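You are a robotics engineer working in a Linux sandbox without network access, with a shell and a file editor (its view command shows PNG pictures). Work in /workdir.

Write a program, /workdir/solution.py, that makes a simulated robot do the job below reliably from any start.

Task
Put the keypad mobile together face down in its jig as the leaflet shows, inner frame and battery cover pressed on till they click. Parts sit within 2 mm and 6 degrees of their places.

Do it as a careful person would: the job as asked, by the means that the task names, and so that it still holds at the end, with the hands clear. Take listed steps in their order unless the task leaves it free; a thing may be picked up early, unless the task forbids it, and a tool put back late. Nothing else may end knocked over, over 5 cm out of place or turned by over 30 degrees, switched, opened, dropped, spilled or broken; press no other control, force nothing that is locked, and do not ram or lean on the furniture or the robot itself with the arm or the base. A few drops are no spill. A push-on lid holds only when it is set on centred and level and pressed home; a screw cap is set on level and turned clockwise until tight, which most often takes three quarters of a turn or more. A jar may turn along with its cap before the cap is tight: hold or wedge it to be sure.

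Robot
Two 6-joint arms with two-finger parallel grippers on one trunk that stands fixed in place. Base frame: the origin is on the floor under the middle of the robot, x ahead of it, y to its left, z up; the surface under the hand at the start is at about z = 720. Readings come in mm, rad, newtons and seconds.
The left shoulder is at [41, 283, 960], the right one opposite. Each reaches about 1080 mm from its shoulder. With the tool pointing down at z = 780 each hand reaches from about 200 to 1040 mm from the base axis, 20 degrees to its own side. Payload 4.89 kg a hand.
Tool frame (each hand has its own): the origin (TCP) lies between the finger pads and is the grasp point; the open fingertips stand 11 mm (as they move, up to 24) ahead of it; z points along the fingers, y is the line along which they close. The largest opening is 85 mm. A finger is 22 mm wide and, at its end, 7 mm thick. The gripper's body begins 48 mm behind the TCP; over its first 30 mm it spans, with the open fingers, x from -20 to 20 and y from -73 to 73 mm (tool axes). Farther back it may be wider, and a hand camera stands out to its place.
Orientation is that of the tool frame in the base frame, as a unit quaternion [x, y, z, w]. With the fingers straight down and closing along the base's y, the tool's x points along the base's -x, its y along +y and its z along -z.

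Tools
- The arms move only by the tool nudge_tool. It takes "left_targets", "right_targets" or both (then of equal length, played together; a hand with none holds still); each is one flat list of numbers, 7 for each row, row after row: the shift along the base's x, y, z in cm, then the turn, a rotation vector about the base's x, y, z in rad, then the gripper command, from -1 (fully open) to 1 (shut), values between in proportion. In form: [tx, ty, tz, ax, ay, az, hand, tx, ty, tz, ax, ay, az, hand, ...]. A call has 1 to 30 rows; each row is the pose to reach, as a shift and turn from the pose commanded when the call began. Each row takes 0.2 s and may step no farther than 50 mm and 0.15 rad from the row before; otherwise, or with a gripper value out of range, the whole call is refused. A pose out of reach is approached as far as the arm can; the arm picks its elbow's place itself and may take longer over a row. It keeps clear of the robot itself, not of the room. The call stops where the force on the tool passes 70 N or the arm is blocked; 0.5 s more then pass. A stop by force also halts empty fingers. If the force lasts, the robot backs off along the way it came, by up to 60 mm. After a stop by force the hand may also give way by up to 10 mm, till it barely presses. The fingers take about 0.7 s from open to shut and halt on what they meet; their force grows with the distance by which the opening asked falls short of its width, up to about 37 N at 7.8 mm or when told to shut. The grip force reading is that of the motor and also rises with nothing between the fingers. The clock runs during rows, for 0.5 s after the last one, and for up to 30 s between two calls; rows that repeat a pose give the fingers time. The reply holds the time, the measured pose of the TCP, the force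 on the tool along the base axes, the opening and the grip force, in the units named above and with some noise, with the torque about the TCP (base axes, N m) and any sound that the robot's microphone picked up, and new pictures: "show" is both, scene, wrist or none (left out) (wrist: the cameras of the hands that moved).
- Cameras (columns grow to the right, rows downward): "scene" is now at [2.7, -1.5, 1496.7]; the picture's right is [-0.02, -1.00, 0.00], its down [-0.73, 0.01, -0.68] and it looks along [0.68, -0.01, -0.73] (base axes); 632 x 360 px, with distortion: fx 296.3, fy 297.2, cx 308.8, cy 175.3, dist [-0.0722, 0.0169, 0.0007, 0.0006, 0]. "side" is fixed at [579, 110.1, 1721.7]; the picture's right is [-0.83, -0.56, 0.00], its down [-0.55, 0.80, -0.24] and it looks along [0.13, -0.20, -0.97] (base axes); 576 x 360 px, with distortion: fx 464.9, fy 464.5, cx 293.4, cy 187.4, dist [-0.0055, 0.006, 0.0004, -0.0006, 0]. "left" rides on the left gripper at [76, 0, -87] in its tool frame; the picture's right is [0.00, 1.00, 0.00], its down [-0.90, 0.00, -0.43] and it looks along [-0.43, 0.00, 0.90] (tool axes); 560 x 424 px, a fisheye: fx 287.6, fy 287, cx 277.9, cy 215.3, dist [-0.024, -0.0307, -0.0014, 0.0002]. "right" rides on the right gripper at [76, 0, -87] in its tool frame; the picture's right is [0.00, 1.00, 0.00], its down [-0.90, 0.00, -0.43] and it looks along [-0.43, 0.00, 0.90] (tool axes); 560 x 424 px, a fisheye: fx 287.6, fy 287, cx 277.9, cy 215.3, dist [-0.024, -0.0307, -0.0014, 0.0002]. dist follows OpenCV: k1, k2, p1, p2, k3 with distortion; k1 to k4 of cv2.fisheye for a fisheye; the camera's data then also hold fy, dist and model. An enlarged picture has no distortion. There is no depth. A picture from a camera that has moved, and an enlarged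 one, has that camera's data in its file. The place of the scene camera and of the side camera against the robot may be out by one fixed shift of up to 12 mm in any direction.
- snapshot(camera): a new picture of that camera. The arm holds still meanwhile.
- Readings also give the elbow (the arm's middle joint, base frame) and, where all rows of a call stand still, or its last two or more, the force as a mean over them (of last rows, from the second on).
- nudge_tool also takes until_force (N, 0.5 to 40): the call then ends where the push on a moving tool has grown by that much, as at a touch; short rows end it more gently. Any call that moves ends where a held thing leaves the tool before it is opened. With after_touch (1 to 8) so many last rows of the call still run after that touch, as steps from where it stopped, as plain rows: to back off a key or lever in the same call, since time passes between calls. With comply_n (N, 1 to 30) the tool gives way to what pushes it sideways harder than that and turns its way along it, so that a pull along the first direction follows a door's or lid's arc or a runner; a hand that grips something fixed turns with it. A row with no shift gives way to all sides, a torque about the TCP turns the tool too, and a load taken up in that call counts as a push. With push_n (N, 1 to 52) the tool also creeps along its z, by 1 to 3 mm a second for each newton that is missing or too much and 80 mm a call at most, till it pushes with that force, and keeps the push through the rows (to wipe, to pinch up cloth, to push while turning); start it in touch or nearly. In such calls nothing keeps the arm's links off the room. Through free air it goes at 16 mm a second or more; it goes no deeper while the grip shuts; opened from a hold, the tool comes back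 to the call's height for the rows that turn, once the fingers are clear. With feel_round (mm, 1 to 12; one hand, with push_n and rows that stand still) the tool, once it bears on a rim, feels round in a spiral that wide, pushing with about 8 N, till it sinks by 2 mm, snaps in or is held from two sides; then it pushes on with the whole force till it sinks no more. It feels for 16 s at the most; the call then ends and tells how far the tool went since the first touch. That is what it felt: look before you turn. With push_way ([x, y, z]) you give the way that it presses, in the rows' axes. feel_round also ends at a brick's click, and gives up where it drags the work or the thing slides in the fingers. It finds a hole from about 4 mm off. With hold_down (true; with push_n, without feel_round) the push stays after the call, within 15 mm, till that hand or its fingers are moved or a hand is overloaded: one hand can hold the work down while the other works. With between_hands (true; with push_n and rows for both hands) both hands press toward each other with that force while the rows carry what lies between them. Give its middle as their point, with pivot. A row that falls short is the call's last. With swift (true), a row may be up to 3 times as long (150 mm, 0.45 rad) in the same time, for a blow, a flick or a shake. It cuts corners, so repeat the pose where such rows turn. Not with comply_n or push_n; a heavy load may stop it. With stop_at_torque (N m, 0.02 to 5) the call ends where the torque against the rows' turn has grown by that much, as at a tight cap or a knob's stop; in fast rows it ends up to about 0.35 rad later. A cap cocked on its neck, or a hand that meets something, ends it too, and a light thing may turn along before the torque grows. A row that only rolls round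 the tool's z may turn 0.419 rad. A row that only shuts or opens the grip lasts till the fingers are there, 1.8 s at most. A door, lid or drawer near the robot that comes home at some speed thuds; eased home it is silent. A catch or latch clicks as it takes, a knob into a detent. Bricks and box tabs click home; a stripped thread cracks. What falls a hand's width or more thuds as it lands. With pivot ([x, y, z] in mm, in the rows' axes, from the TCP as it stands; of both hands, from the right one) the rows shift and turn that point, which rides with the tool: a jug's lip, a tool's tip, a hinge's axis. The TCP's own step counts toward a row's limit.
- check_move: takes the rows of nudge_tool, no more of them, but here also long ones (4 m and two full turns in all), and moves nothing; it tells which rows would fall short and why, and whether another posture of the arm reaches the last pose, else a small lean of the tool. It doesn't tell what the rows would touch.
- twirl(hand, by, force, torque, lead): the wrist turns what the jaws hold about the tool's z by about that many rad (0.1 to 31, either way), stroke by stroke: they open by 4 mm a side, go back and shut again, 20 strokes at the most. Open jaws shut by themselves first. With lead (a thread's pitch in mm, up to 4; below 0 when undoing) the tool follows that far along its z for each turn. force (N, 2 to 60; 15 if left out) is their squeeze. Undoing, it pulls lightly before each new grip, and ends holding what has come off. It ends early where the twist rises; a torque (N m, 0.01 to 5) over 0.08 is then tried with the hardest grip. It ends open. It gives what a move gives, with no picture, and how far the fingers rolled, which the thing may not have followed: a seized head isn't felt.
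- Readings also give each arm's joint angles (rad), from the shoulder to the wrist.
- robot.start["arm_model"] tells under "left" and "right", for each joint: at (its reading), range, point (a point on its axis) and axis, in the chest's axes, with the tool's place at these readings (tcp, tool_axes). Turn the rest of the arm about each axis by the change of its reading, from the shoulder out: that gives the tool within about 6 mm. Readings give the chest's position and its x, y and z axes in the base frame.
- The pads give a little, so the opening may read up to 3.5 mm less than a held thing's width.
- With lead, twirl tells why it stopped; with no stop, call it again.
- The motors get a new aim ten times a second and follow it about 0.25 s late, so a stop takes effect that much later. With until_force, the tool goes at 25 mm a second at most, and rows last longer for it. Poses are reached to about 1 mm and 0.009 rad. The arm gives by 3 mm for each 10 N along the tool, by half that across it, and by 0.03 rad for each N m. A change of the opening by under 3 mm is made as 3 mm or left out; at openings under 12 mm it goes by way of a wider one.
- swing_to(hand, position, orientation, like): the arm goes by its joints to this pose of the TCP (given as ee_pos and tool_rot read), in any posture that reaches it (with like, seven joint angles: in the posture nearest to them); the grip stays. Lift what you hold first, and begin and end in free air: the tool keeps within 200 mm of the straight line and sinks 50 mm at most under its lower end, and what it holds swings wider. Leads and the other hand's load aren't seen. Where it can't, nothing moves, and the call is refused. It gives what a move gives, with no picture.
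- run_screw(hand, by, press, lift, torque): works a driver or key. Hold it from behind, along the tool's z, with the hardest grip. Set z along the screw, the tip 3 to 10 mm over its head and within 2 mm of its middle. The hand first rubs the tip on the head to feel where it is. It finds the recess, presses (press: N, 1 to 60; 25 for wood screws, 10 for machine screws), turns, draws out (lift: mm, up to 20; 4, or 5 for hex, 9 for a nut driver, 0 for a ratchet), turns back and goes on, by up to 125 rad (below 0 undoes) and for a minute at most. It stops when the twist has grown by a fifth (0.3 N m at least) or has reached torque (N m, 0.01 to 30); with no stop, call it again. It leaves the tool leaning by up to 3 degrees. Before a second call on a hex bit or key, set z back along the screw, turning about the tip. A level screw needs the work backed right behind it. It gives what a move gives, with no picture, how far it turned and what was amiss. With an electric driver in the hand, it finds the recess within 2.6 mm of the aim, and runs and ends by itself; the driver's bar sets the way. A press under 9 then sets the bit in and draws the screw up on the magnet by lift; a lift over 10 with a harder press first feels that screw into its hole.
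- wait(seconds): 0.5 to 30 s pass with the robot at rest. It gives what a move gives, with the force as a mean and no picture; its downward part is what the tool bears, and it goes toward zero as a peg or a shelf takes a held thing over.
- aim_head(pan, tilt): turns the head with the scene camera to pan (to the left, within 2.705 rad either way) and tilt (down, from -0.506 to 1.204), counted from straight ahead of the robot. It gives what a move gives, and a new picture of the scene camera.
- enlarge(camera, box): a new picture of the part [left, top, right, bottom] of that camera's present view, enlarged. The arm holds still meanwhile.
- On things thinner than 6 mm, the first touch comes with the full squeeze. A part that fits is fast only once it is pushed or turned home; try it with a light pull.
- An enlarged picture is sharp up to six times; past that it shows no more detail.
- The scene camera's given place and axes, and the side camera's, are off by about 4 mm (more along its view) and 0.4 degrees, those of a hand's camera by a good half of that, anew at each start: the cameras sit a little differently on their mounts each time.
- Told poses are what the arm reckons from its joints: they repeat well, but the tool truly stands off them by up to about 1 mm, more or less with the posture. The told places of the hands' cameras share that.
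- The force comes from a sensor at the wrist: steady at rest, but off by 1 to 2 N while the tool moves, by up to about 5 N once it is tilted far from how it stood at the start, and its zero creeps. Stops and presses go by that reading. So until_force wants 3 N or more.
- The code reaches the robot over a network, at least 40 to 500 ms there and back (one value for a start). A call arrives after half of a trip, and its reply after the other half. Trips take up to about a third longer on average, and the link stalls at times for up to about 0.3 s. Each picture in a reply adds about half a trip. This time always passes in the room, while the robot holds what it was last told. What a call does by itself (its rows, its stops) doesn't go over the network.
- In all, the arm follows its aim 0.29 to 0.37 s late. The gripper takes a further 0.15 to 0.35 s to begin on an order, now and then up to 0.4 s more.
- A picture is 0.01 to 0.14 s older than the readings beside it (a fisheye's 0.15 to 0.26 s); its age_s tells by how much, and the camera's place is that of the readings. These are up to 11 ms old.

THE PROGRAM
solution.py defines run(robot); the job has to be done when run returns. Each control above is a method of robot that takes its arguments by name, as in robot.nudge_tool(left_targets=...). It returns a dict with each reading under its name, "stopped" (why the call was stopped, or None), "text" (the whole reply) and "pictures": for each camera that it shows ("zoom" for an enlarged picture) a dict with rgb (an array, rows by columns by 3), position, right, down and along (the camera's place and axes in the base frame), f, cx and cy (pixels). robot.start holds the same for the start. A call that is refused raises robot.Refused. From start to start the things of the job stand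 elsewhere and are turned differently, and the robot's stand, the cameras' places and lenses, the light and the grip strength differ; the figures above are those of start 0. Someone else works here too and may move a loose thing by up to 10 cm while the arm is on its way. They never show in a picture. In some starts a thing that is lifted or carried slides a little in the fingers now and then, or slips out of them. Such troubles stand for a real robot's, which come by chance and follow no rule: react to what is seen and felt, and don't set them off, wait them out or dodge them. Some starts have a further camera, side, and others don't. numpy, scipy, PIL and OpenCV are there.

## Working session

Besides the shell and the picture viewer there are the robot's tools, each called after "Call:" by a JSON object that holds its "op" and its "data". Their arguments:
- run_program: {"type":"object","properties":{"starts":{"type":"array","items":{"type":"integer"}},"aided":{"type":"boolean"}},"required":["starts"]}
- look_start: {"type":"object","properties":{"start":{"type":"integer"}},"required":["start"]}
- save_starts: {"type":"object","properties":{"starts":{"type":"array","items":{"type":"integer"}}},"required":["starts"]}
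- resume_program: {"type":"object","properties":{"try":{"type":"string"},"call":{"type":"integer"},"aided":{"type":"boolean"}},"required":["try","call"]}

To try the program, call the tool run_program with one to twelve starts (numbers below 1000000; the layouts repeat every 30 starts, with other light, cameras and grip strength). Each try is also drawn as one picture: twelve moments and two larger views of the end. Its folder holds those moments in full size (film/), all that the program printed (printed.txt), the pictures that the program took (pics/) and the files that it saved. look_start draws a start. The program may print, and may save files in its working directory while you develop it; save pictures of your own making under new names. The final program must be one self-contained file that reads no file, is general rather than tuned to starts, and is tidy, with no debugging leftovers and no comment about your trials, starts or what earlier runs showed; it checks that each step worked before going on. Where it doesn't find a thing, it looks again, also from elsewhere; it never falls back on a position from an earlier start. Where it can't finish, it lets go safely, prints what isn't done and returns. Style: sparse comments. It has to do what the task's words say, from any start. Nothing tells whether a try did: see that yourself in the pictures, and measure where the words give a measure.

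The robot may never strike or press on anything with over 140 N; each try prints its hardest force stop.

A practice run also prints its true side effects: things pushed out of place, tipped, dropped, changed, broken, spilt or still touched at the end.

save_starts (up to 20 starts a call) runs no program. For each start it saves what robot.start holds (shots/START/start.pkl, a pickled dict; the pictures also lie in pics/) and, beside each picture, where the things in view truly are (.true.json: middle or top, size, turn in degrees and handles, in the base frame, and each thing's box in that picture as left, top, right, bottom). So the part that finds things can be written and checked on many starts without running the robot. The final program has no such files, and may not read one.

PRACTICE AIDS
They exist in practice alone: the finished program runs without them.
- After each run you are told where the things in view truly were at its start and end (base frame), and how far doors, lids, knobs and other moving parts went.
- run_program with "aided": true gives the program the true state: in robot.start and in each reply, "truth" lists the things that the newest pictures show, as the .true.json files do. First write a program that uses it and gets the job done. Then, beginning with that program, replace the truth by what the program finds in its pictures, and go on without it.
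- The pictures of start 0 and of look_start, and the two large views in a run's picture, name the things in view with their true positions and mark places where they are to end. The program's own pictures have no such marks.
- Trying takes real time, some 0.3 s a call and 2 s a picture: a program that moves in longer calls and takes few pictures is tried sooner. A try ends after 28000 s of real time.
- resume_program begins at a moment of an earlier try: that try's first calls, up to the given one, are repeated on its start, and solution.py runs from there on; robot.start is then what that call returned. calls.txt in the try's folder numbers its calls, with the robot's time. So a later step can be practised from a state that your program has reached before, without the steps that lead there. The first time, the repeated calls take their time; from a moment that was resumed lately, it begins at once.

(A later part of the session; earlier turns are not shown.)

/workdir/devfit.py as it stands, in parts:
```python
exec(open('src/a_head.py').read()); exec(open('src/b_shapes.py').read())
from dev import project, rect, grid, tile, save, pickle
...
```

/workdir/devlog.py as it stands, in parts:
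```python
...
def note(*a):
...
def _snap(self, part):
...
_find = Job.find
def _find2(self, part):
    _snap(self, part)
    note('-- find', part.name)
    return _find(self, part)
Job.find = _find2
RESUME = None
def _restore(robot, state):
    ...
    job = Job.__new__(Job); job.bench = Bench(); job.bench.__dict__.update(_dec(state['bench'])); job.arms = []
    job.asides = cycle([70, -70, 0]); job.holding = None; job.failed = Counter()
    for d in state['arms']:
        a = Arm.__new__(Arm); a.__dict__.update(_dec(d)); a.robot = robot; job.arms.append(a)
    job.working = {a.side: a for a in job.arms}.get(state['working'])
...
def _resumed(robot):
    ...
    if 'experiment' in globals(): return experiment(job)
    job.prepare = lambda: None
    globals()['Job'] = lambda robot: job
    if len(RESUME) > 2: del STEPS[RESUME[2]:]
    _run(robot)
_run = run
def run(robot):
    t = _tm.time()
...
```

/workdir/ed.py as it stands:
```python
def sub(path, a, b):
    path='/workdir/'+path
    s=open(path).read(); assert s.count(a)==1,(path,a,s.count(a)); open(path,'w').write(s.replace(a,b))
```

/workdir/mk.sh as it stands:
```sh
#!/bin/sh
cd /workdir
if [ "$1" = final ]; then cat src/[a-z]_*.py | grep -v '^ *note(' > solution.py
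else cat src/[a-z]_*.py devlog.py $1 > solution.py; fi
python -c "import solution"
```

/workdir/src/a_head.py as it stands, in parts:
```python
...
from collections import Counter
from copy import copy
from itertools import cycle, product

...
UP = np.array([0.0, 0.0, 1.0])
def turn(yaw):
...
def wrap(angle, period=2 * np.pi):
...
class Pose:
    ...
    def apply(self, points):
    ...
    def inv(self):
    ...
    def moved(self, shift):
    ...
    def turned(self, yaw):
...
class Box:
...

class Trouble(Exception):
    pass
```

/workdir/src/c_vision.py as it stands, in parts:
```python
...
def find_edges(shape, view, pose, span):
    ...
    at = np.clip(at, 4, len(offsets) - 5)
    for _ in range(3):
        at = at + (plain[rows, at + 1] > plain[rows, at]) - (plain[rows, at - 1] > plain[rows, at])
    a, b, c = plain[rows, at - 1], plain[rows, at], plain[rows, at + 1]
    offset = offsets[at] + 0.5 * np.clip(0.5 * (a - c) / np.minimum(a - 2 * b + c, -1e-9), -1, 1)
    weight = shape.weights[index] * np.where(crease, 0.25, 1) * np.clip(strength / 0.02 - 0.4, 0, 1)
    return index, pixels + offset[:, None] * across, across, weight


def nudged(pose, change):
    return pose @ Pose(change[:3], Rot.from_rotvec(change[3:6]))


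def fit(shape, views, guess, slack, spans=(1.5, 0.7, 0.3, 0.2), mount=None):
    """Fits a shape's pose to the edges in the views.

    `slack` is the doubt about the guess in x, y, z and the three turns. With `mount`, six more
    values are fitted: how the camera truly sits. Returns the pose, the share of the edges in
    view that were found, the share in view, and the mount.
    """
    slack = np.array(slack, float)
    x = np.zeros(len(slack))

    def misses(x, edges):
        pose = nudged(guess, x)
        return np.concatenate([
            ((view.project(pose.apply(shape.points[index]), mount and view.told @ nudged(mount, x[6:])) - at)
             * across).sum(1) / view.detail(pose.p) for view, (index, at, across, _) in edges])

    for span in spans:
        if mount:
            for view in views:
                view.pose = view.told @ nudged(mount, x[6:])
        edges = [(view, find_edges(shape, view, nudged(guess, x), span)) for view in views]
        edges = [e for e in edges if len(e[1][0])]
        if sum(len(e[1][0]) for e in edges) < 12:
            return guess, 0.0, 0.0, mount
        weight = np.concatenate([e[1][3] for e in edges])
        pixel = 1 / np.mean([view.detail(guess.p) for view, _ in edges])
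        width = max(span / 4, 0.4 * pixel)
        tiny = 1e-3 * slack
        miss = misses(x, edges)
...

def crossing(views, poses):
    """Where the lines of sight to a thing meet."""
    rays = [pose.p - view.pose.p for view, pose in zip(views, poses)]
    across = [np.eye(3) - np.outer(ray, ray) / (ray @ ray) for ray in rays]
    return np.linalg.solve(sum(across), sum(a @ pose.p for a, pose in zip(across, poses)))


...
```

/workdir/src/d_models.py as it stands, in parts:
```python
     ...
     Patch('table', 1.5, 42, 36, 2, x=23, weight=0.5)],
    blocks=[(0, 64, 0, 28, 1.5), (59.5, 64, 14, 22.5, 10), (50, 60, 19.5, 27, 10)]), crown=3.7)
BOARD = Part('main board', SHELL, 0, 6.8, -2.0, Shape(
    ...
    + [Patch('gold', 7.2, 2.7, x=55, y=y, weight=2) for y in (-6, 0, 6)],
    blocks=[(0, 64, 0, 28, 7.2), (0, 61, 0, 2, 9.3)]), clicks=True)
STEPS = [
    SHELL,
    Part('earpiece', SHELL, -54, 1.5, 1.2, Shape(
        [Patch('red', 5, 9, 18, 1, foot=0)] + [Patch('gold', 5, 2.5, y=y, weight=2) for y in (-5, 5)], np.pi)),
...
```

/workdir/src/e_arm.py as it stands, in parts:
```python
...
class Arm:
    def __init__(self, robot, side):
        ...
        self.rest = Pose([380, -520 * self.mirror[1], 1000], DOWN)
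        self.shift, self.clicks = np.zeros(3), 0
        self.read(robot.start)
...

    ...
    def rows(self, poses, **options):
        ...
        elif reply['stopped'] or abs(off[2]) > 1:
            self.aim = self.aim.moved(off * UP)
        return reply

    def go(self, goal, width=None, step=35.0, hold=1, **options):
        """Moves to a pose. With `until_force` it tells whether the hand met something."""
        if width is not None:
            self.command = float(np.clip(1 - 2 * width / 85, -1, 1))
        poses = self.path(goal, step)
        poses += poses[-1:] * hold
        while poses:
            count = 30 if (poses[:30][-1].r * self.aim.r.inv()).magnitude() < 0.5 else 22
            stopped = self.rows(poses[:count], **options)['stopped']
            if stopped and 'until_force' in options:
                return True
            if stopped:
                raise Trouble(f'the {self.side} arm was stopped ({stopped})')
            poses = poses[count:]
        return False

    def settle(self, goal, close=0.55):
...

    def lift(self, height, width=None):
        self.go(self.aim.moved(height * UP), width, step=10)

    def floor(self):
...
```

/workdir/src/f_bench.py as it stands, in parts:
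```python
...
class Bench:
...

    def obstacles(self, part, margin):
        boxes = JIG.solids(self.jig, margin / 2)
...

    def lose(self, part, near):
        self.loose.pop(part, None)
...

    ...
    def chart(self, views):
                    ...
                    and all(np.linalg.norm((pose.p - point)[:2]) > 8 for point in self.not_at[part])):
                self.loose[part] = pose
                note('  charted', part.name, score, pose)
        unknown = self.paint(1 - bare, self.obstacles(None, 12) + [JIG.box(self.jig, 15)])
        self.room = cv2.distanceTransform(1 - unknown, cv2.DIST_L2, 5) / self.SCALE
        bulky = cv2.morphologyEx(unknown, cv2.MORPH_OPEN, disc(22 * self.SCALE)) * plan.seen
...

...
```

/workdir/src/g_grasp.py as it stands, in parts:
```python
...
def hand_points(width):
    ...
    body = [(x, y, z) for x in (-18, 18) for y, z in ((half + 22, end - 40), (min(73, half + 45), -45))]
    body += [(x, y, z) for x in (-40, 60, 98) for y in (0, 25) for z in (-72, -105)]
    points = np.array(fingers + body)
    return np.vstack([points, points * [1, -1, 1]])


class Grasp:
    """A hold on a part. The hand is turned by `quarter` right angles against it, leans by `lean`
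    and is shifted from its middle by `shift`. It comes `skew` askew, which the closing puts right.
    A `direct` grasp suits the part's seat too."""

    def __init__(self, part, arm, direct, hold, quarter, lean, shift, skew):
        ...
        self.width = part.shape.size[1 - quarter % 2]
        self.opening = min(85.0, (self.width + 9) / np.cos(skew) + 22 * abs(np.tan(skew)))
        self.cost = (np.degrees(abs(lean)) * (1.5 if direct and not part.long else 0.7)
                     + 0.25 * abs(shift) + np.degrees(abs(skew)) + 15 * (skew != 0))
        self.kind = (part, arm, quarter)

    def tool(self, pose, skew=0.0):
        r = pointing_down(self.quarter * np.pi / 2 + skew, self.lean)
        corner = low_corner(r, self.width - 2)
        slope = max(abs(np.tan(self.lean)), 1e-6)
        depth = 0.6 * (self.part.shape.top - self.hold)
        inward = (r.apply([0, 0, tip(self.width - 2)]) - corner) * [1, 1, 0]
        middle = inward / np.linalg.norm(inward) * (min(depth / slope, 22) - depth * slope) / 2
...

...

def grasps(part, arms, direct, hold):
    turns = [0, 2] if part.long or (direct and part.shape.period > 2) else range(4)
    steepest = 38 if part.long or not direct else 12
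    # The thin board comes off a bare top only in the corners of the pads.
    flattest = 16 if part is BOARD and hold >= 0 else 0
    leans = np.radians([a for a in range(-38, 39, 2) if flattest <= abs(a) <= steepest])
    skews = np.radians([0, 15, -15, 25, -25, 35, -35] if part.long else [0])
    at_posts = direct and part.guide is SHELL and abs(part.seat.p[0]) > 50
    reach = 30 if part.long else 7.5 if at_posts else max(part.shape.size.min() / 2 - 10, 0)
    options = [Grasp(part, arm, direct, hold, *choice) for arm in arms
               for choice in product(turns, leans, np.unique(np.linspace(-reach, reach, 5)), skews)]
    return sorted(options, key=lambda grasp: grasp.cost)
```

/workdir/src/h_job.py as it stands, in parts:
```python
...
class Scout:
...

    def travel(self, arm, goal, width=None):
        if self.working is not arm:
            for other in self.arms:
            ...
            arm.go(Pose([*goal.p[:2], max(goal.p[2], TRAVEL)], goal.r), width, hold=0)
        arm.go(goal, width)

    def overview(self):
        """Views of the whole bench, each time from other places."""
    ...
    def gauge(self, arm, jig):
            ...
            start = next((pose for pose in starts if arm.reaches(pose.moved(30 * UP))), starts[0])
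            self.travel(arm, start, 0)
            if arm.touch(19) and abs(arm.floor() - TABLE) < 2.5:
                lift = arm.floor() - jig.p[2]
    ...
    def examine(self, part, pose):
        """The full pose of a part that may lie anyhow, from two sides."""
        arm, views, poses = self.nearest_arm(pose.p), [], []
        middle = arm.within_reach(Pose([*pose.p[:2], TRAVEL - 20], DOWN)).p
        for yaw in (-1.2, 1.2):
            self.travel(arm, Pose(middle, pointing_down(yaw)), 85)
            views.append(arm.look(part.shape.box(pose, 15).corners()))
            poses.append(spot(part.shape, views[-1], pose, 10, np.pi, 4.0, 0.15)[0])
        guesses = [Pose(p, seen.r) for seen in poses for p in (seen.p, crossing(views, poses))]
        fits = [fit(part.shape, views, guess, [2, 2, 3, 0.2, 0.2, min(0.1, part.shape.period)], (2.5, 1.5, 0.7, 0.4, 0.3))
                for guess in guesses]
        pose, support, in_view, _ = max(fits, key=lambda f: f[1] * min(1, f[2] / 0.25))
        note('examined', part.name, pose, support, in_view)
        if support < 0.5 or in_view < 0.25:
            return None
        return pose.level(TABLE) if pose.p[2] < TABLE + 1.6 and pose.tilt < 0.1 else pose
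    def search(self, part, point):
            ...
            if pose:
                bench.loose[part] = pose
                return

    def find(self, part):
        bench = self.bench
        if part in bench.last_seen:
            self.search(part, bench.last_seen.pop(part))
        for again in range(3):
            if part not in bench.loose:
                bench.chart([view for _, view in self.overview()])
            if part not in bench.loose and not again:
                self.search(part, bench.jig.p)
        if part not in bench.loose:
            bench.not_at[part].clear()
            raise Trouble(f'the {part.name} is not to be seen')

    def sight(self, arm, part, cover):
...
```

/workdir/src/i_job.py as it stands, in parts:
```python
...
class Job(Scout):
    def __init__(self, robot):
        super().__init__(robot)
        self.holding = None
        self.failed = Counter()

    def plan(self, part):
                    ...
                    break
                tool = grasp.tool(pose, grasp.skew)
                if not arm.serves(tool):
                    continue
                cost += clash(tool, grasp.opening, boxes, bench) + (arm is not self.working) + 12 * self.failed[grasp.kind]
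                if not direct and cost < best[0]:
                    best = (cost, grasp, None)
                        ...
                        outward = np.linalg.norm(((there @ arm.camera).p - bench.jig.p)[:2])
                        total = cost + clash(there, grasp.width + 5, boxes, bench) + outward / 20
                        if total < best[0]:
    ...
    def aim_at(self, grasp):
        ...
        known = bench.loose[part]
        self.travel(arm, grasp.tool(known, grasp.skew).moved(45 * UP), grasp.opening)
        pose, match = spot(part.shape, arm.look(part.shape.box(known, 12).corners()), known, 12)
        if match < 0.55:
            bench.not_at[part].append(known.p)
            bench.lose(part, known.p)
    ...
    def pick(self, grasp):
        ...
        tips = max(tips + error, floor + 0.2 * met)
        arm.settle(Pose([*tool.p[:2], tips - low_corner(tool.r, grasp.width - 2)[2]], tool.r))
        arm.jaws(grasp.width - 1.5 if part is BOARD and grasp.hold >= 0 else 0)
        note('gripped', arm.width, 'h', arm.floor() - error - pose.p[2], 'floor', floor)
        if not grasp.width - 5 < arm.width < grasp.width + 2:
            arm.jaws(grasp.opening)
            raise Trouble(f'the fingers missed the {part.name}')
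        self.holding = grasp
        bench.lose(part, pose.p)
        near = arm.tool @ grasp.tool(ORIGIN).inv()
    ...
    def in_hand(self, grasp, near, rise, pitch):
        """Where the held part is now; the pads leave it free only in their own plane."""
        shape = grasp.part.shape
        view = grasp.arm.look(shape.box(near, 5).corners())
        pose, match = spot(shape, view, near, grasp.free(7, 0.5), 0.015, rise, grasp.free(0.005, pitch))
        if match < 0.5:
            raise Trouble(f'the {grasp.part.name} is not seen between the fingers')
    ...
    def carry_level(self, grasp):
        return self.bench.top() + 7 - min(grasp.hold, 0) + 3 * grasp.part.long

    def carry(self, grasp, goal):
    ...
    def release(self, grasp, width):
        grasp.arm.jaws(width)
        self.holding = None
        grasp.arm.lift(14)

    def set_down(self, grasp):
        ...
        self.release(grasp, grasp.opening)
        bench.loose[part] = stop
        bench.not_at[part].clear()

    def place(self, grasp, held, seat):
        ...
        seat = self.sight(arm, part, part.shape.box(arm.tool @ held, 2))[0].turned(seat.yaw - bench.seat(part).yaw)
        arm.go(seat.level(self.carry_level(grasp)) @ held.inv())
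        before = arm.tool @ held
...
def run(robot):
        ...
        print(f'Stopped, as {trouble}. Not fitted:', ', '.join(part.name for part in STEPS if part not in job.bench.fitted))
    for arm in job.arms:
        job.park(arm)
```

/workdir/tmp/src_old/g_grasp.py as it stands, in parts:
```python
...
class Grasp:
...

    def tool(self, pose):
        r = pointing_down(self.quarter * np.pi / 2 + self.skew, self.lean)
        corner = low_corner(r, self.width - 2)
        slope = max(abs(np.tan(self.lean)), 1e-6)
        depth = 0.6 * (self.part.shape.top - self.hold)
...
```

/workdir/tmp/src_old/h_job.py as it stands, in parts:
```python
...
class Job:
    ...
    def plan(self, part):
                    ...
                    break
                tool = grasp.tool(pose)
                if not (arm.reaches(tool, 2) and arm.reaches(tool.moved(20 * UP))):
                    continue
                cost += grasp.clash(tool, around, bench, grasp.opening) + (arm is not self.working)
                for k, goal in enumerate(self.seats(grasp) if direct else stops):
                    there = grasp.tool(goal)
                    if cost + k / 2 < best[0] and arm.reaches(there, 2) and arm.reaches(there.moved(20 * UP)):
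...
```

View /workdir/tmp/show.png

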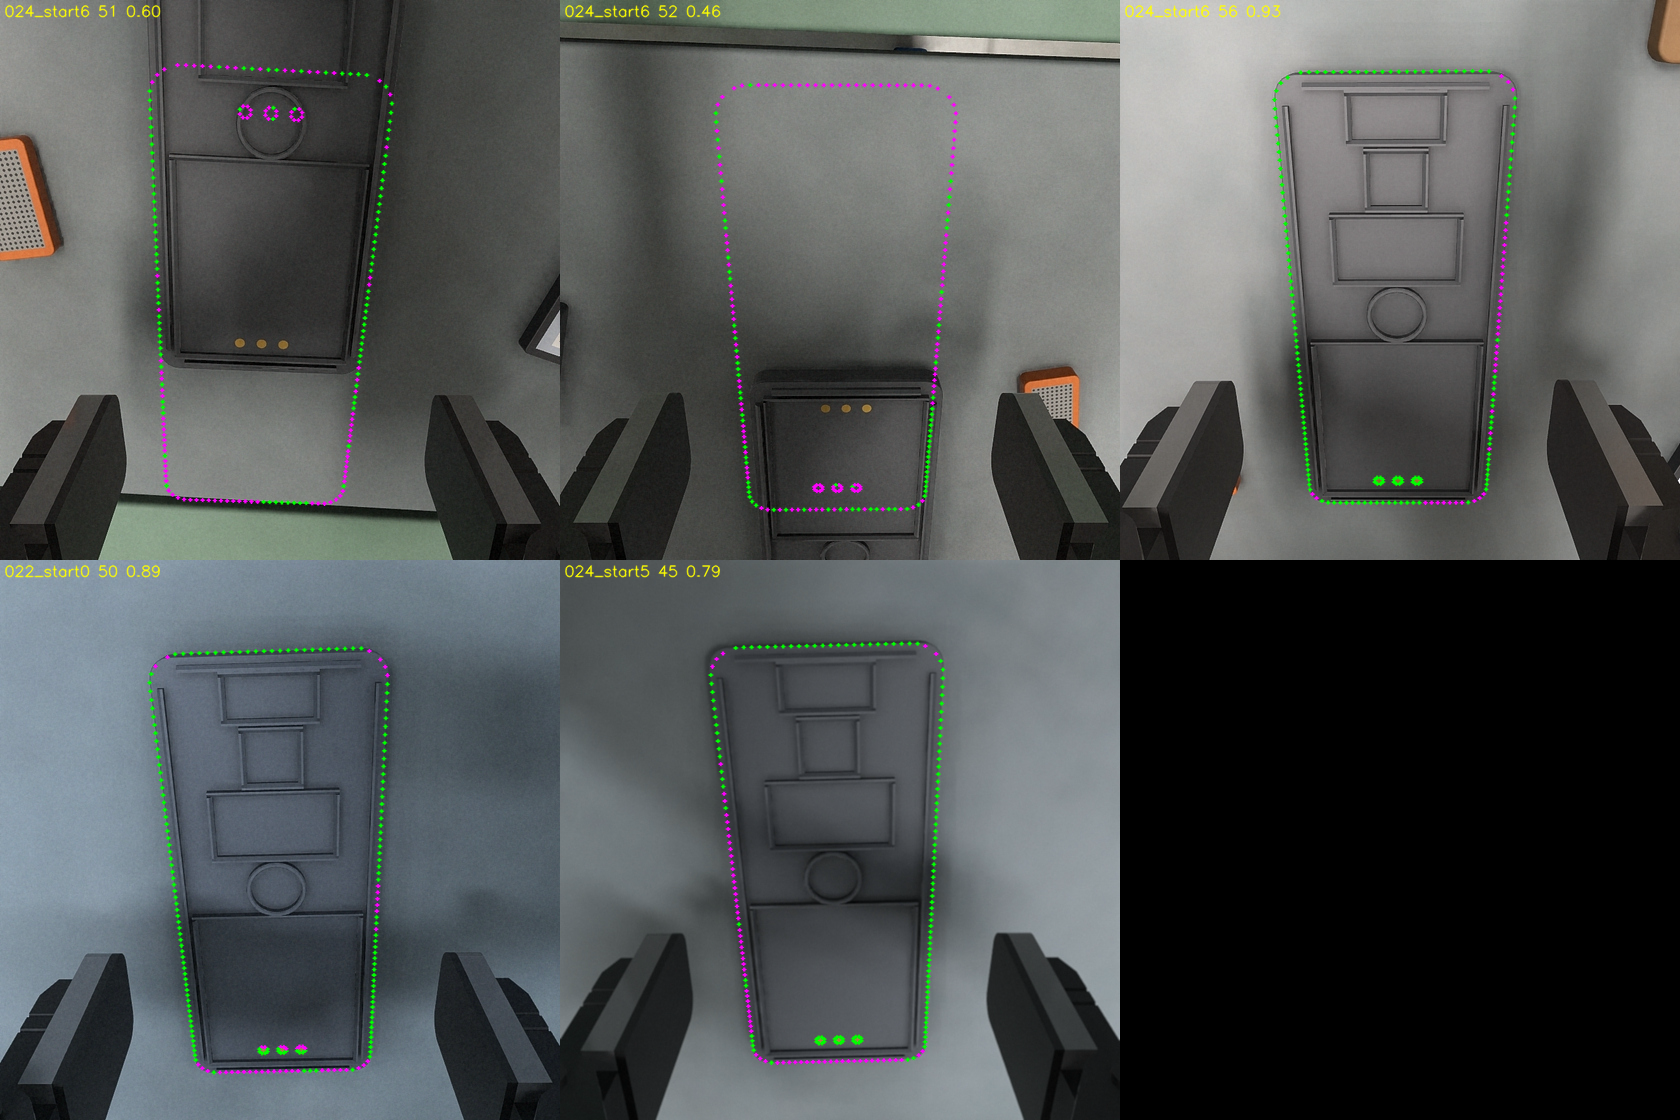

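```bash
cd /workdir; cp -r src tmp/src_024; python - <<'E'
from ed import sub
sub('src/a_head.py','''class Trouble(Exception):
    pass
''','''class Trouble(Exception):
    pass


class Slip(Trouble):
    pass
''')
# ---- arm
sub('src/e_arm.py',"self.shift, self.clicks = np.zeros(3), 0","self.shift, self.clicks, self.grasp = np.zeros(3), 0, None")
sub('src/e_arm.py','''            self.aim = self.aim.moved(off * UP)
        return reply
''','''            self.aim = self.aim.moved(off * UP)
        stopped = reply['stopped'] or ''
        if self.grasp and 'left the tool' in stopped:
            raise Slip(f'the {self.grasp.part.name} slipped out of the fingers')
        return stopped
''')
sub('src/e_arm.py','''        poses = self.path(goal, step)
        poses += poses[-1:] * hold
        while poses:
            count = 30 if (poses[:30][-1].r * self.aim.r.inv()).magnitude() < 0.5 else 22
            stopped = self.rows(poses[:count], **options)['stopped']
            if stopped and 'until_force' in options:
                return True
            if stopped:
                raise Trouble(f'the {self.side} arm was stopped ({stopped})')
            poses = poses[count:]
        return False
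''','''        for _ in range(4):
            poses = self.path(goal, step)
            poses, stopped = poses + poses[-1:] * hold, ''
            while poses and not stopped:
                count = 30 if (poses[:30][-1].r * self.aim.r.inv()).magnitude() < 0.5 else 22
                poses, stopped = poses[count:], self.rows(poses[:count], **options)
            if 'left the tool' not in stopped:
                break
        if stopped and 'until_force' not in options:
            raise Trouble(f'the {self.side} arm was stopped ({stopped})')
        return bool(stopped)
''')
sub('src/e_arm.py','''    def lift(self, height, width=None):
        self.go(self.aim.moved(height * UP), width, step=10)
''','''    def rub(self, force, yaw, shift=0.0):
        """Bears down and moves to and fro, so that a part on the rim of its pocket drops in."""
        ways = turn(yaw).apply([[x, y, 0] for x, y in ((0, 0), (2, 0), (-2, 0), (0, 0), (0, 1.5), (0, -1.5), (0, 0))])
        poses = [self.aim.moved(shift + way) for way in ways for _ in range(3)]
        self.rows([self.aim] * 2 + poses, push_n=force, push_way=[0, 0, -1])

    def lift(self, height):
        self.go(self.aim.moved(height * UP), step=10)
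''')
# ---- models
sub('src/d_models.py',"blocks=[(0, 64, 0, 28, 1.5), (59.5","blocks=[(0, 64, 0, 28, 1.5), (0, 61, 0, 20, 3.7), (59.5")
sub('src/d_models.py',"(0, 61, 0, 2, 9.3)]","(0, 61, 0, 20, 9.3)]")
sub('src/d_models.py',"Part('earpiece', SHELL, -54, 1.5","Part('earpiece', SHELL, -54.4, 1.5")
# ---- grasps
sub('src/g_grasp.py','''    and is shifted from its middle by `shift`. It comes `skew` askew, which the closing puts right.
    A `direct` grasp suits the part's seat too."""''','''    and is shifted from its middle by `shift`. Where it can't reach otherwise, it grips `skew` askew.
    A `direct` grasp suits the part's seat too."""''')
sub('src/g_grasp.py','''        self.opening = min(85.0, (self.width + 9) / np.cos(skew) + 22 * abs(np.tan(skew)))
        self.cost = (np.degrees(abs(lean)) * (1.5 if direct and not part.long else 0.7)
                     + 0.25 * abs(shift) + np.degrees(abs(skew)) + 15 * (skew != 0))
''','''        self.span = (self.width + 11 * abs(np.sin(skew))) / np.cos(skew)
        self.opening = min(85.0, self.span + 9 + 12 * abs(skew))
        self.cost = (np.degrees(abs(lean)) * (1.5 if direct and not part.long else 0.7)
                     + 0.25 * abs(shift) + 3 * np.degrees(abs(skew)))
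''')
sub('src/g_grasp.py','''    def tool(self, pose, skew=0.0):
        r = pointing_down(self.quarter * np.pi / 2 + skew, self.lean)
        corner = low_corner(r, self.width - 2)
''','''    def tool(self, pose):
        r = pointing_down(self.quarter * np.pi / 2 + self.skew, self.lean)
        corner = low_corner(r, self.span - 2)
''')
sub('src/g_grasp.py',"tip(self.width - 2)]) - corner)","tip(self.span - 2)]) - corner)")
sub('src/g_grasp.py','''    body += [(x, y, z) for x in (-40, 60, 98) for y in (0, 25) for z in (-72, -105)]
''','''    body += [(x, y, z) for x in (-40, 60, 98) for y in (0, 25) for z in (-72, -105)]
    body += [(x, y, z) for x, y in ((-45, 0), (0, 45), (45, 0)) for z in (-105, -160)]
''')
s=open('src/g_grasp.py').read(); s=s[:s.index('def grasps(')]+'''def grasps(part, arms, direct, hold):
    turns = [0, 2] if part.long or (direct and part.shape.period > 2) else range(4)
    steepest = 46 if part.long else 12 if direct else 38
    # The thin board comes off a bare top only in the corners of the pads.
    flattest = 16 if part is BOARD and hold >= 0 else 0
    ways = [(hold, lean, 0) for lean in range(-46, 47, 2) if flattest <= abs(lean) <= steepest]
    if part.long and not flattest:
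        ways += [(hold - 2.5 * (hold < 0), lean, skew) for lean in (-46, 46) for skew in range(-32, 33, 4) if skew]
    reach = 30 if part.long else max(part.shape.size.min() / 2 - 10, 7.5)
    options = [Grasp(part, arm, direct, depth, quarter, np.radians(lean), shift, np.radians(skew))
               for arm, (depth, lean, skew), quarter, shift in product(arms, ways, turns, np.linspace(-reach, reach, 5))]
    return sorted(options, key=lambda grasp: grasp.cost)
'''; open('src/g_grasp.py','w').write(s)
# ---- bench
sub('src/f_bench.py','''    def obstacles(self, part, margin):''','''    def misfit(self, part, pose):
        """A pose as seen from the part's seat."""
        off = self.seat(part).inv() @ pose
        return off.turned(wrap(off.yaw, part.shape.period) - off.yaw)

    def obstacles(self, part, margin):''')
sub('src/f_bench.py','''                self.loose[part] = pose
                note(''','''                self.loose[part] = pose
                if score < 0.4:
                    self.last_seen[part] = pose.p
                note(''')
# ---- scout
sub('src/h_job.py','''    def travel(self, arm, goal, width=None):
''','''    def travel(self, arm, goal, width):
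        """Goes over all things and comes down gently; tells whether the hand got there."""
''')
sub('src/h_job.py','''        arm.go(goal, width)

''','''        return not arm.go(goal, width, **{'until_force': 10} if goal.p[2] < TRAVEL else {})

''')
sub('src/h_job.py','''            self.travel(arm, start, 0)
            if arm.touch(19) and''','''            if self.travel(arm, start, 0) and arm.touch(19) and''')
sub('src/h_job.py','''        arm, views, poses = self.nearest_arm(pose.p), [], []
''','''        shape, arm, views = part.shape, self.nearest_arm(pose.p), []
''')
sub('src/h_job.py','''            views.append(arm.look(part.shape.box(pose, 15).corners()))
            poses.append(spot(part.shape, views[-1], pose, 10, np.pi, 4.0, 0.15)[0])
        guesses = [Pose(p, seen.r) for seen in poses for p in (seen.p, crossing(views, poses))]
        fits = [fit(part.shape, views, guess, [2, 2, 3, 0.2, 0.2, min(0.1, part.shape.period)], (2.5, 1.5, 0.7, 0.4, 0.3))
                for guess in guesses]
        pose, support, in_view, _ = max(fits, key=lambda f: f[1] * min(1, f[2] / 0.25))
        note('examined', part.name, pose, support, in_view)
        if support < 0.5 or in_view < 0.25:
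''','''            views.append(arm.look(shape.box(pose, 25).corners()))
        pose, support = locate(shape, views, pose)
        note('examined', part.name, pose, support)
        if support < 0.62:
''')
sub('src/c_vision.py','''def crossing(views, poses):
    """Where the lines of sight to a thing meet."""
    rays = [pose.p - view.pose.p for view, pose in zip(views, poses)]
    across = [np.eye(3) - np.outer(ray, ray) / (ray @ ray) for ray in rays]
    return np.linalg.solve(sum(across), sum(a @ pose.p for a, pose in zip(across, poses)))
''','''def crossing(views, points):
    """Where the lines of sight through these points meet."""
    rays = [point - view.pose.p for view, point in zip(views, points)]
    across = [np.eye(3) - np.outer(ray, ray) / (ray @ ray) for ray in rays]
    return np.linalg.solve(sum(across), sum(a @ point for a, point in zip(across, points)))


def locate(shape, views, near):
    """The full pose of a shape from two views, and how well it matches."""
    top, guesses = shape.top * UP, [near]
    for reach in (22, 4):
        found = [spot(shape, view, guesses[-1], reach, np.pi, 2.0, 0.15) for view in views]
        middle = crossing(views, [pose.apply(top) for pose, _ in found])
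        guesses += [Pose(middle - pose.r.apply(top), pose.r) for pose, _ in sorted(found, key=lambda f: f[1])]
    slack = [2, 2, 3, 0.2, 0.2, min(0.1, shape.period)]
    fits = [fit(shape, views, guess, slack, (2.5, 1.5, 0.7, 0.5, 0.4)) for guess in guesses]
    return max(((pose, support * min(1, in_view / 0.25)) for pose, support, in_view, _ in fits), key=lambda f: f[1])
''')
sub('src/h_job.py','''        if part in bench.last_seen:
            self.search(part, bench.last_seen.pop(part))
        for again in range(3):
            if part not in bench.loose:
                bench.chart([view for _, view in self.overview()])
            if part not in bench.loose and not again:
                self.search(part, bench.jig.p)
        if part not in bench.loose:
            bench.not_at[part].clear()
            raise Trouble(f'the {part.name} is not to be seen')
''','''        for again in range(5):
            if part in bench.last_seen:
                bench.loose.pop(part, None)
                self.search(part, bench.last_seen.pop(part))
            if part in bench.loose:
                return
            if again == 1:
                bench.lose(part, bench.jig.p)
            elif again < 4:
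                bench.chart([view for _, view in self.overview()])
        bench.not_at[part].clear()
        raise Trouble(f'the {part.name} is not to be seen')
''')
E
python - <<'E'
s=open('/workdir/src/i_job.py').read()
def rep(a,b):
    global s
    assert s.count(a)==1,a
    s=s.replace(a,b)
rep("        self.holding = None\n        self.failed","        self.failed")
rep('''                tool = grasp.tool(pose, grasp.skew)
                if not arm.serves(tool):
                    continue
                cost += clash(tool, grasp.opening, boxes, bench) + (arm is not self.working) + 12 * self.failed[grasp.kind]
''','''                tool = grasp.tool(pose)
                if not arm.serves(tool):
                    continue
                cost += (clash(tool, grasp.opening, boxes, bench) + 150 * abs(tool.r.apply([0, 1, 0])[2])
                         + (arm is not self.working) + 12 * self.failed[grasp.kind])
''')
rep("clash(there, grasp.width + 5, boxes, bench)","clash(there.moved(1.5 * UP), grasp.span + 5, boxes, bench)")
rep('''        self.travel(arm, grasp.tool(known, grasp.skew).moved(45 * UP), grasp.opening)
        pose, match = spot(part.shape, arm.look(part.shape.box(known, 12).corners()), known, 12)
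        if match < 0.55:
''','''        if not self.travel(arm, grasp.tool(known).moved(45 * UP), grasp.opening):
            raise Trouble(f'something stands in the way to the {part.name}')
        pose, match = spot(part.shape, arm.look(part.shape.box(known, 12).corners()), known, 12)
        if match < 0.67:
''')
rep('''        tool = grasp.tool(pose, grasp.skew)
        tips = tool.p[2] + low_corner(tool.r, grasp.width - 2)[2]
''','''        tool = grasp.tool(pose)
        tips = tool.p[2] + low_corner(tool.r, grasp.span - 2)[2]
''')
rep("tips - low_corner(tool.r, grasp.width - 2)[2]]","tips - low_corner(tool.r, grasp.span - 2)[2]]")
rep("< arm.width < grasp.width + 2:","< arm.width < grasp.span + 2:")
rep("        self.holding = grasp\n","        arm.grasp = grasp\n")
rep('''        """Where the held part is now; the pads leave it free only in their own plane."""
        shape = grasp.part.shape
        view = grasp.arm.look(shape.box(near, 5).corners())
        pose, match = spot(shape, view, near, grasp.free(7, 0.5), 0.015, rise, grasp.free(0.005, pitch))
''','''        """Where the held part is now; pads that grip it squarely leave it free only in their own plane."""
        shape, play = grasp.part.shape, abs(grasp.skew)
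        view = grasp.arm.look(shape.box(near, 5 + 25 * play).corners())
        pose, match = spot(shape, view, near, grasp.free(7, 0.5 + 35 * play), 0.015 + play,
                           rise + 4 * play, np.add(grasp.free(0.005, pitch), play / 5))
''')
rep("+ 3 * grasp.part.long\n","+ 3 * grasp.part.long + 25 * abs(grasp.skew)\n")
rep('''        grasp.arm.jaws(width)
        self.holding = None
''','''        grasp.arm.grasp = None
        grasp.arm.jaws(width)
''')
i=s.index("        arm.go(seat.level(self.carry_level(grasp)) @ held.inv())"); j=s.index("def run(robot)")
s=s[:i]+'''        for _ in range(3):
            arm.go(seat.level(self.carry_level(grasp)) @ held.inv())
            before = arm.tool @ held
            now = self.in_hand(grasp, before, *((1.0, 0.03) if part.long else (0.3, 0.01)))
            slid, held = before.inv() @ now, arm.tool.inv() @ now
            note('slid', slid)
            if np.linalg.norm(slid.p) > (12 if part.long else 0.9):
                raise Trouble(f'the {part.name} has slid in the fingers')
            if slid.r.magnitude() < 0.025:
                break
        goal = seat @ held.inv()
        arm.settle(goal.moved(9 * UP))
        arm.touch(13, 5)
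        note('proud', part.name, arm.tool.p - goal.p)
        if arm.tool.p[2] - goal.p[2] > (6.5 if part.long else 3.5):
            raise Trouble(f'the {part.name} is held up over its seat')
        arm.rub(4, seat.yaw)
        note('rubbed', part.name, arm.tool.p - goal.p)
        self.release(grasp, grasp.span + 5)
        bench.lose(part, seat.p)

    def feel(self, point):
        """Brings shut fingertips down on a point of the phone; returns their arm."""
        def cost(option):
            arm, pose = option
            return (60 * (pose.r * DOWN).magnitude() * 0 + 60 * (np.pi - pose.tilt) + 6 * (arm is not self.working)
                    + (pose.r * arm.aim.r.inv()).magnitude() + 1000 * (not arm.serves(pose)))

        turns = [(pointing_down(self.bench.jig.yaw + side, lean), lean)
                 for side in (0, np.pi) for lean in np.radians(range(-24, 25, 2))]
        poses = [Pose(point - low_corner(r, 0) * (1 if lean else UP), r) for r, lean in turns]
        arm, goal = min(product(self.arms, poses), key=cost)
        if self.travel(arm, goal.moved(16 * UP), 0):
            arm.settle(goal.moved(12 * UP), 1.0)
            arm.touch(15, 4)
        return arm

    def check(self, part):
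        """Rubs a part home and makes sure that it sits in its place."""
        bench, seat = self.bench, self.bench.seat(part)
        crown, proud = seat.apply(part.crown * UP), 1.5 * part.clicks
        off = bench.misfit(part, bench.loose.get(part, seat))
        bench.lose(part, seat.p)
        for swing in (0, 1.2, -1.2):
            shift = seat.r.apply(off.p) * [1, 1, 0]
            arm = self.feel(crown + shift)
            first = arm.floor() - crown[2]
            if -2 < arm.floor() - crown[2] < proud + 5:
                arm.rub(3, seat.yaw, -shift)
            high = arm.floor() - crown[2]
            arm.lift(20)
            arm.go(Pose([*arm.aim.p[:2], TRAVEL - 30], pointing_down(swing or heading(arm.aim.r))), 85, hold=4)
            seen, view = self.sight(arm, part, part.shape.box(seat, 2))
            pose, match = spot(part.shape, view, seen.moved(np.clip(high, 0, 5) * UP), 7, np.pi, 0.3, 0.01)
            off = bench.misfit(part, seat @ seen.inv() @ pose)
            note('sits', part.name, off, 'high', high, 'first', first, 'm', match)
            if match < 0.55:
                off = ORIGIN
            elif np.linalg.norm(off.p[:2]) < 1.3 and abs(off.yaw) < 0.07 and -2 < high < 1.3 + 1.5 * proud:
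                return
            elif abs(off.yaw) > 0.2:
                break
        raise Trouble(f'the {part.name} does not sit in its place')

    def clicks(self):
        return sum(arm.clicks for arm in self.arms)

    def click(self, part, clicks):
        seat = self.bench.seat(part)
        for x, force in ((0, 33), (0, 40), (-40, 40), (40, 40), (0, 40)):
            arm = self.feel(seat.apply([x, 0, part.crown]))
            arm.touch(force / 2, force)
            arm.lift(20)
            note('pressed', x, force, self.clicks() - clicks)
            if self.clicks() > clicks:
                return
        raise Trouble(f'the {part.name} does not click')

    def recover(self, trouble):
        """Frees the hand after a step that went wrong."""
        arm = self.working
        for _ in range(3):
            try:
                if arm and arm.grasp:
                    grasp = arm.grasp
                    arm.go(arm.aim, hold=3)
                    if isinstance(trouble, Slip) or arm.width < grasp.width - 5:
                        self.bench.lose(grasp.part, arm.tool.p)
                        self.release(grasp, grasp.span + 5)
                    else:
                        self.set_down(grasp)
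                return
            except Trouble as further:
                trouble = further

    def nearly_home(self, part):
        off = self.bench.misfit(part, self.bench.loose[part])
        return np.linalg.norm(off.p[:2]) < 5 and abs(off.p[2]) < 5 and abs(off.yaw) < 0.15 and off.tilt < 0.4

    def fit_part(self, part):
        rubbed, clicks = False, self.clicks()
        for _ in range(12):
            grasp = None
            try:
                self.find(part)
                if rubbed or not self.nearly_home(part):
                    grasp, seat = self.plan(part)
                    if not self.aim_at(grasp):
                        continue
                    held = self.pick(grasp)
                    rubbed, clicks = False, self.clicks()
                    if not seat:
                        self.set_down(grasp)
                        continue
                    self.place(grasp, held, seat)
                rubbed = True
                self.check(part)
                if part.clicks:
                    self.click(part, clicks)
                self.bench.fitted.append(part)
                return
            except Trouble as trouble:
                print(f'Trying again, as {trouble}.')
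                note('TROUBLE', trouble)
                self.failed[grasp and grasp.kind] += 1
                self.recover(trouble)
        raise Trouble(f'the {part.name} could not be fitted')


'''.replace("60 * (pose.r * DOWN).magnitude() * 0 + ","")+s[j:]
rep('''    for arm in job.arms:
        job.park(arm)
''','''    for arm in job.arms:
        with suppress(Trouble):
            job.park(arm)
''')
open('/workdir/src/i_job.py','w').write(s)
import sys; sys.path.insert(0,'/workdir')
from ed import sub
sub('src/a_head.py',"from copy import copy\n","from contextlib import suppress\nfrom copy import copy\n")
sub('devlog.py',"job.holding = None; ","")
sub('devlog.py',"a = Arm.__new__(Arm); a.__dict__","a = Arm.__new__(Arm); a.grasp = None; a.__dict__")
sub('devlog.py','''def _find2(self, part):
    _snap(self, part)
    note('-- find', part.name)
''','''def _find2(self, part):
    if part in self.bench.last_seen or part not in self.bench.loose:
        _snap(self, part)
        note('-- find', part.name)
''')
sub('devlog.py',"    job.prepare = lambda: None\n","    job.prepare = lambda: None\n    job.bench.last_seen = {p: v for p, v in job.bench.last_seen.items() if p not in job.bench.loose}\n")
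E
./mk.sh; grep -n 'last_seen' src/*.py
```

```text
src/f_bench.py:16:        self.last_seen, self.not_at = {}, {part: [] for part in STEPS}
src/f_bench.py:59:        self.last_seen[part] = near
src/f_bench.py:83:                    self.last_seen[part] = pose.p
src/h_job.py:131:            if part in bench.last_seen:
src/h_job.py:133:                self.search(part, bench.last_seen.pop(part))
```

```bash
cd /workdir; python - <<'E'
from ed import sub
sub('src/f_bench.py','''    def lose(self, part, near):''','''    def record(self, part, pose):
        self.loose[part] = pose
        self.last_seen.pop(part, None)

    def lose(self, part, near):''')
sub('src/f_bench.py','''                self.loose[part] = pose
                if score''','''                self.record(part, pose)
                if score''')
sub('src/h_job.py',"                bench.loose[part] = pose\n","                bench.record(part, pose)\n")
sub('src/i_job.py',"        bench.loose[part] = stop\n","        bench.record(part, stop)\n")
sub('src/i_job.py',"        self.release(grasp, grasp.span + 5)\n        bench.lose(part, seat.p)\n","        self.release(grasp, grasp.span + 5)\n")
sub('src/i_job.py',"            first = arm.floor() - crown[2]\n","            note('first', arm.floor() - crown[2])\n")
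sub('src/i_job.py',"'first', first, ","")
E
echo "RESUME=('024_start2',247,8)" > ex9.py; ./mk.sh ex9.py
```

```text
(no output)
```

Call:
{"op": "resume_program", "data": {"try": "024_start2", "call": 247}}

```text
start 2: the program ran to its end; ended at 726 s after 101 calls; force stops 0; side effects: none; picture: runs/031_start2/film.png
truly, at the start (base frame, mm): blue front shell middle [747.0, -59.0, 725.0], turned 31.0 degrees; red earpiece middle [942.0, 190.0, 722.0], turned -142.0 degrees; silver charging socket middle [645.0, 174.0, 722.0], turned -68.0 degrees; white display middle [818.0, 121.0, 722.0], turned 126.0 degrees; grey keypad middle [943.0, 329.0, 723.0], turned -33.0 degrees; green main board middle [1010.0, 84.0, 730.0], turned -95.0 degrees; yellow torch lamp middle [830.0, 243.0, 723.0], turned 52.0 degrees; black phone camera middle [713.0, 24.0, 723.0], turned -6.0 degrees; gold vibration motor middle [766.0, 219.0, 723.0], turned 23.0 degrees; orange ringer middle [990.0, 176.0, 723.0], turned -100.0 degrees; keypad mobile battery middle [733.0, 96.0, 723.0], turned -71.0 degrees; grey inner frame middle [771.0, 341.0, 725.0], turned -88.0 degrees; blue battery cover middle [636.0, 272.0, 724.0], turned -85.0 degrees; brown mailer right inner wall middle [772.0, 517.0, 721.0], turned to 0.0 degrees (shut 90.0, open 0.0); brown mailer right front ear middle [687.0, 590.0, 721.0], turned to -0.0 degrees (shut 90.0, open 0.0); brown mailer right wall top middle [772.0, 549.0, 721.0], turned to 0.0 degrees (shut 90.0, open 0.0)
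truly, at the end (base frame, mm): blue front shell middle [890.0, 120.0, 741.0], turned -90.0 degrees; red earpiece middle [890.0, 174.0, 740.0], turned 90.0 degrees; silver charging socket middle [890.0, 65.0, 740.0], turned -90.0 degrees; white display middle [890.0, 145.0, 740.0], turned -90.0 degrees; grey keypad middle [890.0, 97.0, 740.0], turned -90.0 degrees; green main board middle [890.0, 119.0, 745.0], turned -90.0 degrees; yellow torch lamp middle [830.0, 243.0, 723.0], turned 52.0 degrees; black phone camera middle [891.0, 160.0, 751.0], turned 90.0 degrees; gold vibration motor middle [766.0, 219.0, 723.0], turned 23.0 degrees; orange ringer middle [990.0, 176.0, 723.0], turned -100.0 degrees; keypad mobile battery middle [733.0, 96.0, 723.0], turned -71.0 degrees; grey inner frame middle [890.0, 120.0, 745.0], turned -90.0 degrees; blue battery cover middle [636.0, 272.0, 724.0], turned -85.0 degrees; brown mailer right front ear middle [687.0, 590.0, 721.0], turned to -0.0 degrees (shut 90.0, open 0.0)
truly, parts that move: brown mailer right inner wall turns from 90 (shut) to 0 (open) degrees: 0 at the start, 0 to 0 on the way, 0 at the end; brown mailer right front ear turns from 90 (shut) to 0 (open) degrees: -0 at the start, -0 to -0 on the way, -0 at the end; brown mailer right wall top turns from 90 (shut) to 0 (open) degrees: 0 at the start, 0 to 0 on the way, 0 at the end
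The mobile is assembled.
real 165s cpu 8s
```

```bash
cd /workdir; cut -c1-160 runs/031_start2/notes.txt
```

```text
[247] == main board
[247] plan 105.05 left True q 2 lean 46.00 shift 0.00 skew 24.00
[252]   spot#0 aim_at main board [1010.05   84.25  728.18] y-94.4 t0.0 d [ 0.05 -1.75  0.18] m 0.97
[256] gripped 47.50 h -2.34 floor 720.26
[257]   spot#1 in_hand main board [1010.78   85.23  728.85] y-87.6 t4.4 d [0.23 1.19 0.59] m 0.95
[262]   spot#2 sight jig [890.65 119.61 720.15] y-90.0 t0.0 d [ 0.23 -0.76  0.15] m 0.98
[262]   guide [-0.04  0.12 -0.02] y0.1 t0.0 0.48
[264]   spot#3 in_hand main board [890.62 120.74 770.29] y-86.8 t2.3 d [ 0.26  1.14 -0.3 ] m 0.91
[264] slid [-1.13  0.27 -0.3 ] y2.9 t2.1
[266]   spot#4 in_hand main board [890.21 119.4  771.43] y-90.0 t0.2 d [-0.01  0.05  0.19] m 0.91
[266] slid [-0.05 -0.01  0.19] y0.2 t0.3
[268] proud main board [-0.42 -0.15  3.76]
[269] rubbed main board [-0.22  0.05  2.16]
[276] first 0.34
[280]   spot#5 sight jig [890.55 119.89 720.06] y-89.8 t0.0 d [ 0.14 -0.48  0.06] m 0.99
[280]   guide [-0.   -0.33  0.07] y-0.1 t0.0 0.89
[280]   spot#6 check main board [890.24 119.42 743.19] y-89.9 t0.2 d [ 0.02 -0.45  0.12] m 0.92
[280] sits main board [0.45 0.02 0.26] y0.1 t0.2 high 0.14 m 0.92
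[280] == inner frame
[280] plan 3.81 left True q 0 lean 0.00 shift 0.00 skew 0.00
[285]   spot#7 aim_at inner frame [771.8  341.24 720.08] y-88.2 t0.0 d [-2.2   1.24  0.08] m 0.86
[289] gripped 56.00 h 1.85 floor 720.06
[290]   spot#8 in_hand inner frame [771.81 341.06 720.06] y-88.2 t0.2 d [-0.06 -0.68  0.  ] m 0.93
[295]   spot#9 sight jig [890.18 120.5  719.94] y-89.8 t0.0 d [-0.24  0.13 -0.06] m 0.96
[295]   guide [ 0.08 -0.    0.  ] y0.0 t0.0 0.96
[297]   spot#10 in_hand inner frame [889.59 120.72 755.81] y-89.5 t0.3 d [0.   0.89 0.35] m 0.90
[297] slid [-0.89  0.01  0.35] y0.1 t0.2
[301] proud inner frame [ 0.12 -0.17  2.27]
[302] rubbed inner frame [-0.08  0.33  2.07]
[308] first 1.31
[312]   spot#11 sight jig [890.28 120.46 720.11] y-89.9 t0.0 d [-0.14  0.1   0.11] m 0.99
[312]   guide [0. 0. 0.] y0.0 t0.0 0.00
[312]   spot#12 check inner frame [890.73 120.59 741.89] y-89.9 t0.3 d [0.45 0.12 0.07] m 0.80
[312] sits inner frame [-0.11  0.45  1.28] y-0.1 t0.4 high 1.21 m 0.80
[316]   SOUND heard: snap
[317] pressed 0 33 1
[317] == camera
[317] plan 1.81 left True q 0 lean 0.00 shift 0.00 skew 0.00
[321]   spot#13 aim_at camera [713.1   24.19 720.04] y-6.2 t0.0 d [-0.9   0.19  0.04] m 0.88
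[325] gripped 12.10 h 0.92 floor 719.91
[326]   spot#14 in_hand camera [712.94  24.1  719.91] y-6.2 t0.0 d [ 0.15 -0.02 -0.  ] m 0.80
[331]   spot#15 sight jig [890.37 119.97 719.86] y-89.8 t0.0 d [-0.05 -0.39 -0.14] m 1.00
[331]   guide [0.09 0.45 0.02] y0.1 t0.0 0.66
[333]   spot#16 in_hand camera [890.93 159.77 757.14] y89.9 t0.3 d [ 0.01 -0.07  0.04] m 0.83
[333] slid [-0.07 -0.01  0.04] y0.0 t0.1
[335] proud camera [-0.11 -0.14  1.43]
[336] rubbed camera [ 0.19 -0.04  1.43]
[341] first -0.36
[345]   spot#17 sight jig [890.51 119.99 720.18] y-89.8 t0.0 d [ 0.09 -0.37  0.18] m 0.99
[345]   guide [0.28 0.05 0.02] y-0.2 t0.0 0.96
[345]   spot#18 check camera [890.87 159.74 747.93] y-90.2 t0.1 d [0.29 0.03 0.  ] m 0.90
[345] sits camera [-0.03  0.29  0.  ] y-0.1 t0.0 high -0.36 m 0.90
```

```bash
cd /workdir; ./mk.sh
```

```text
(no output)
```

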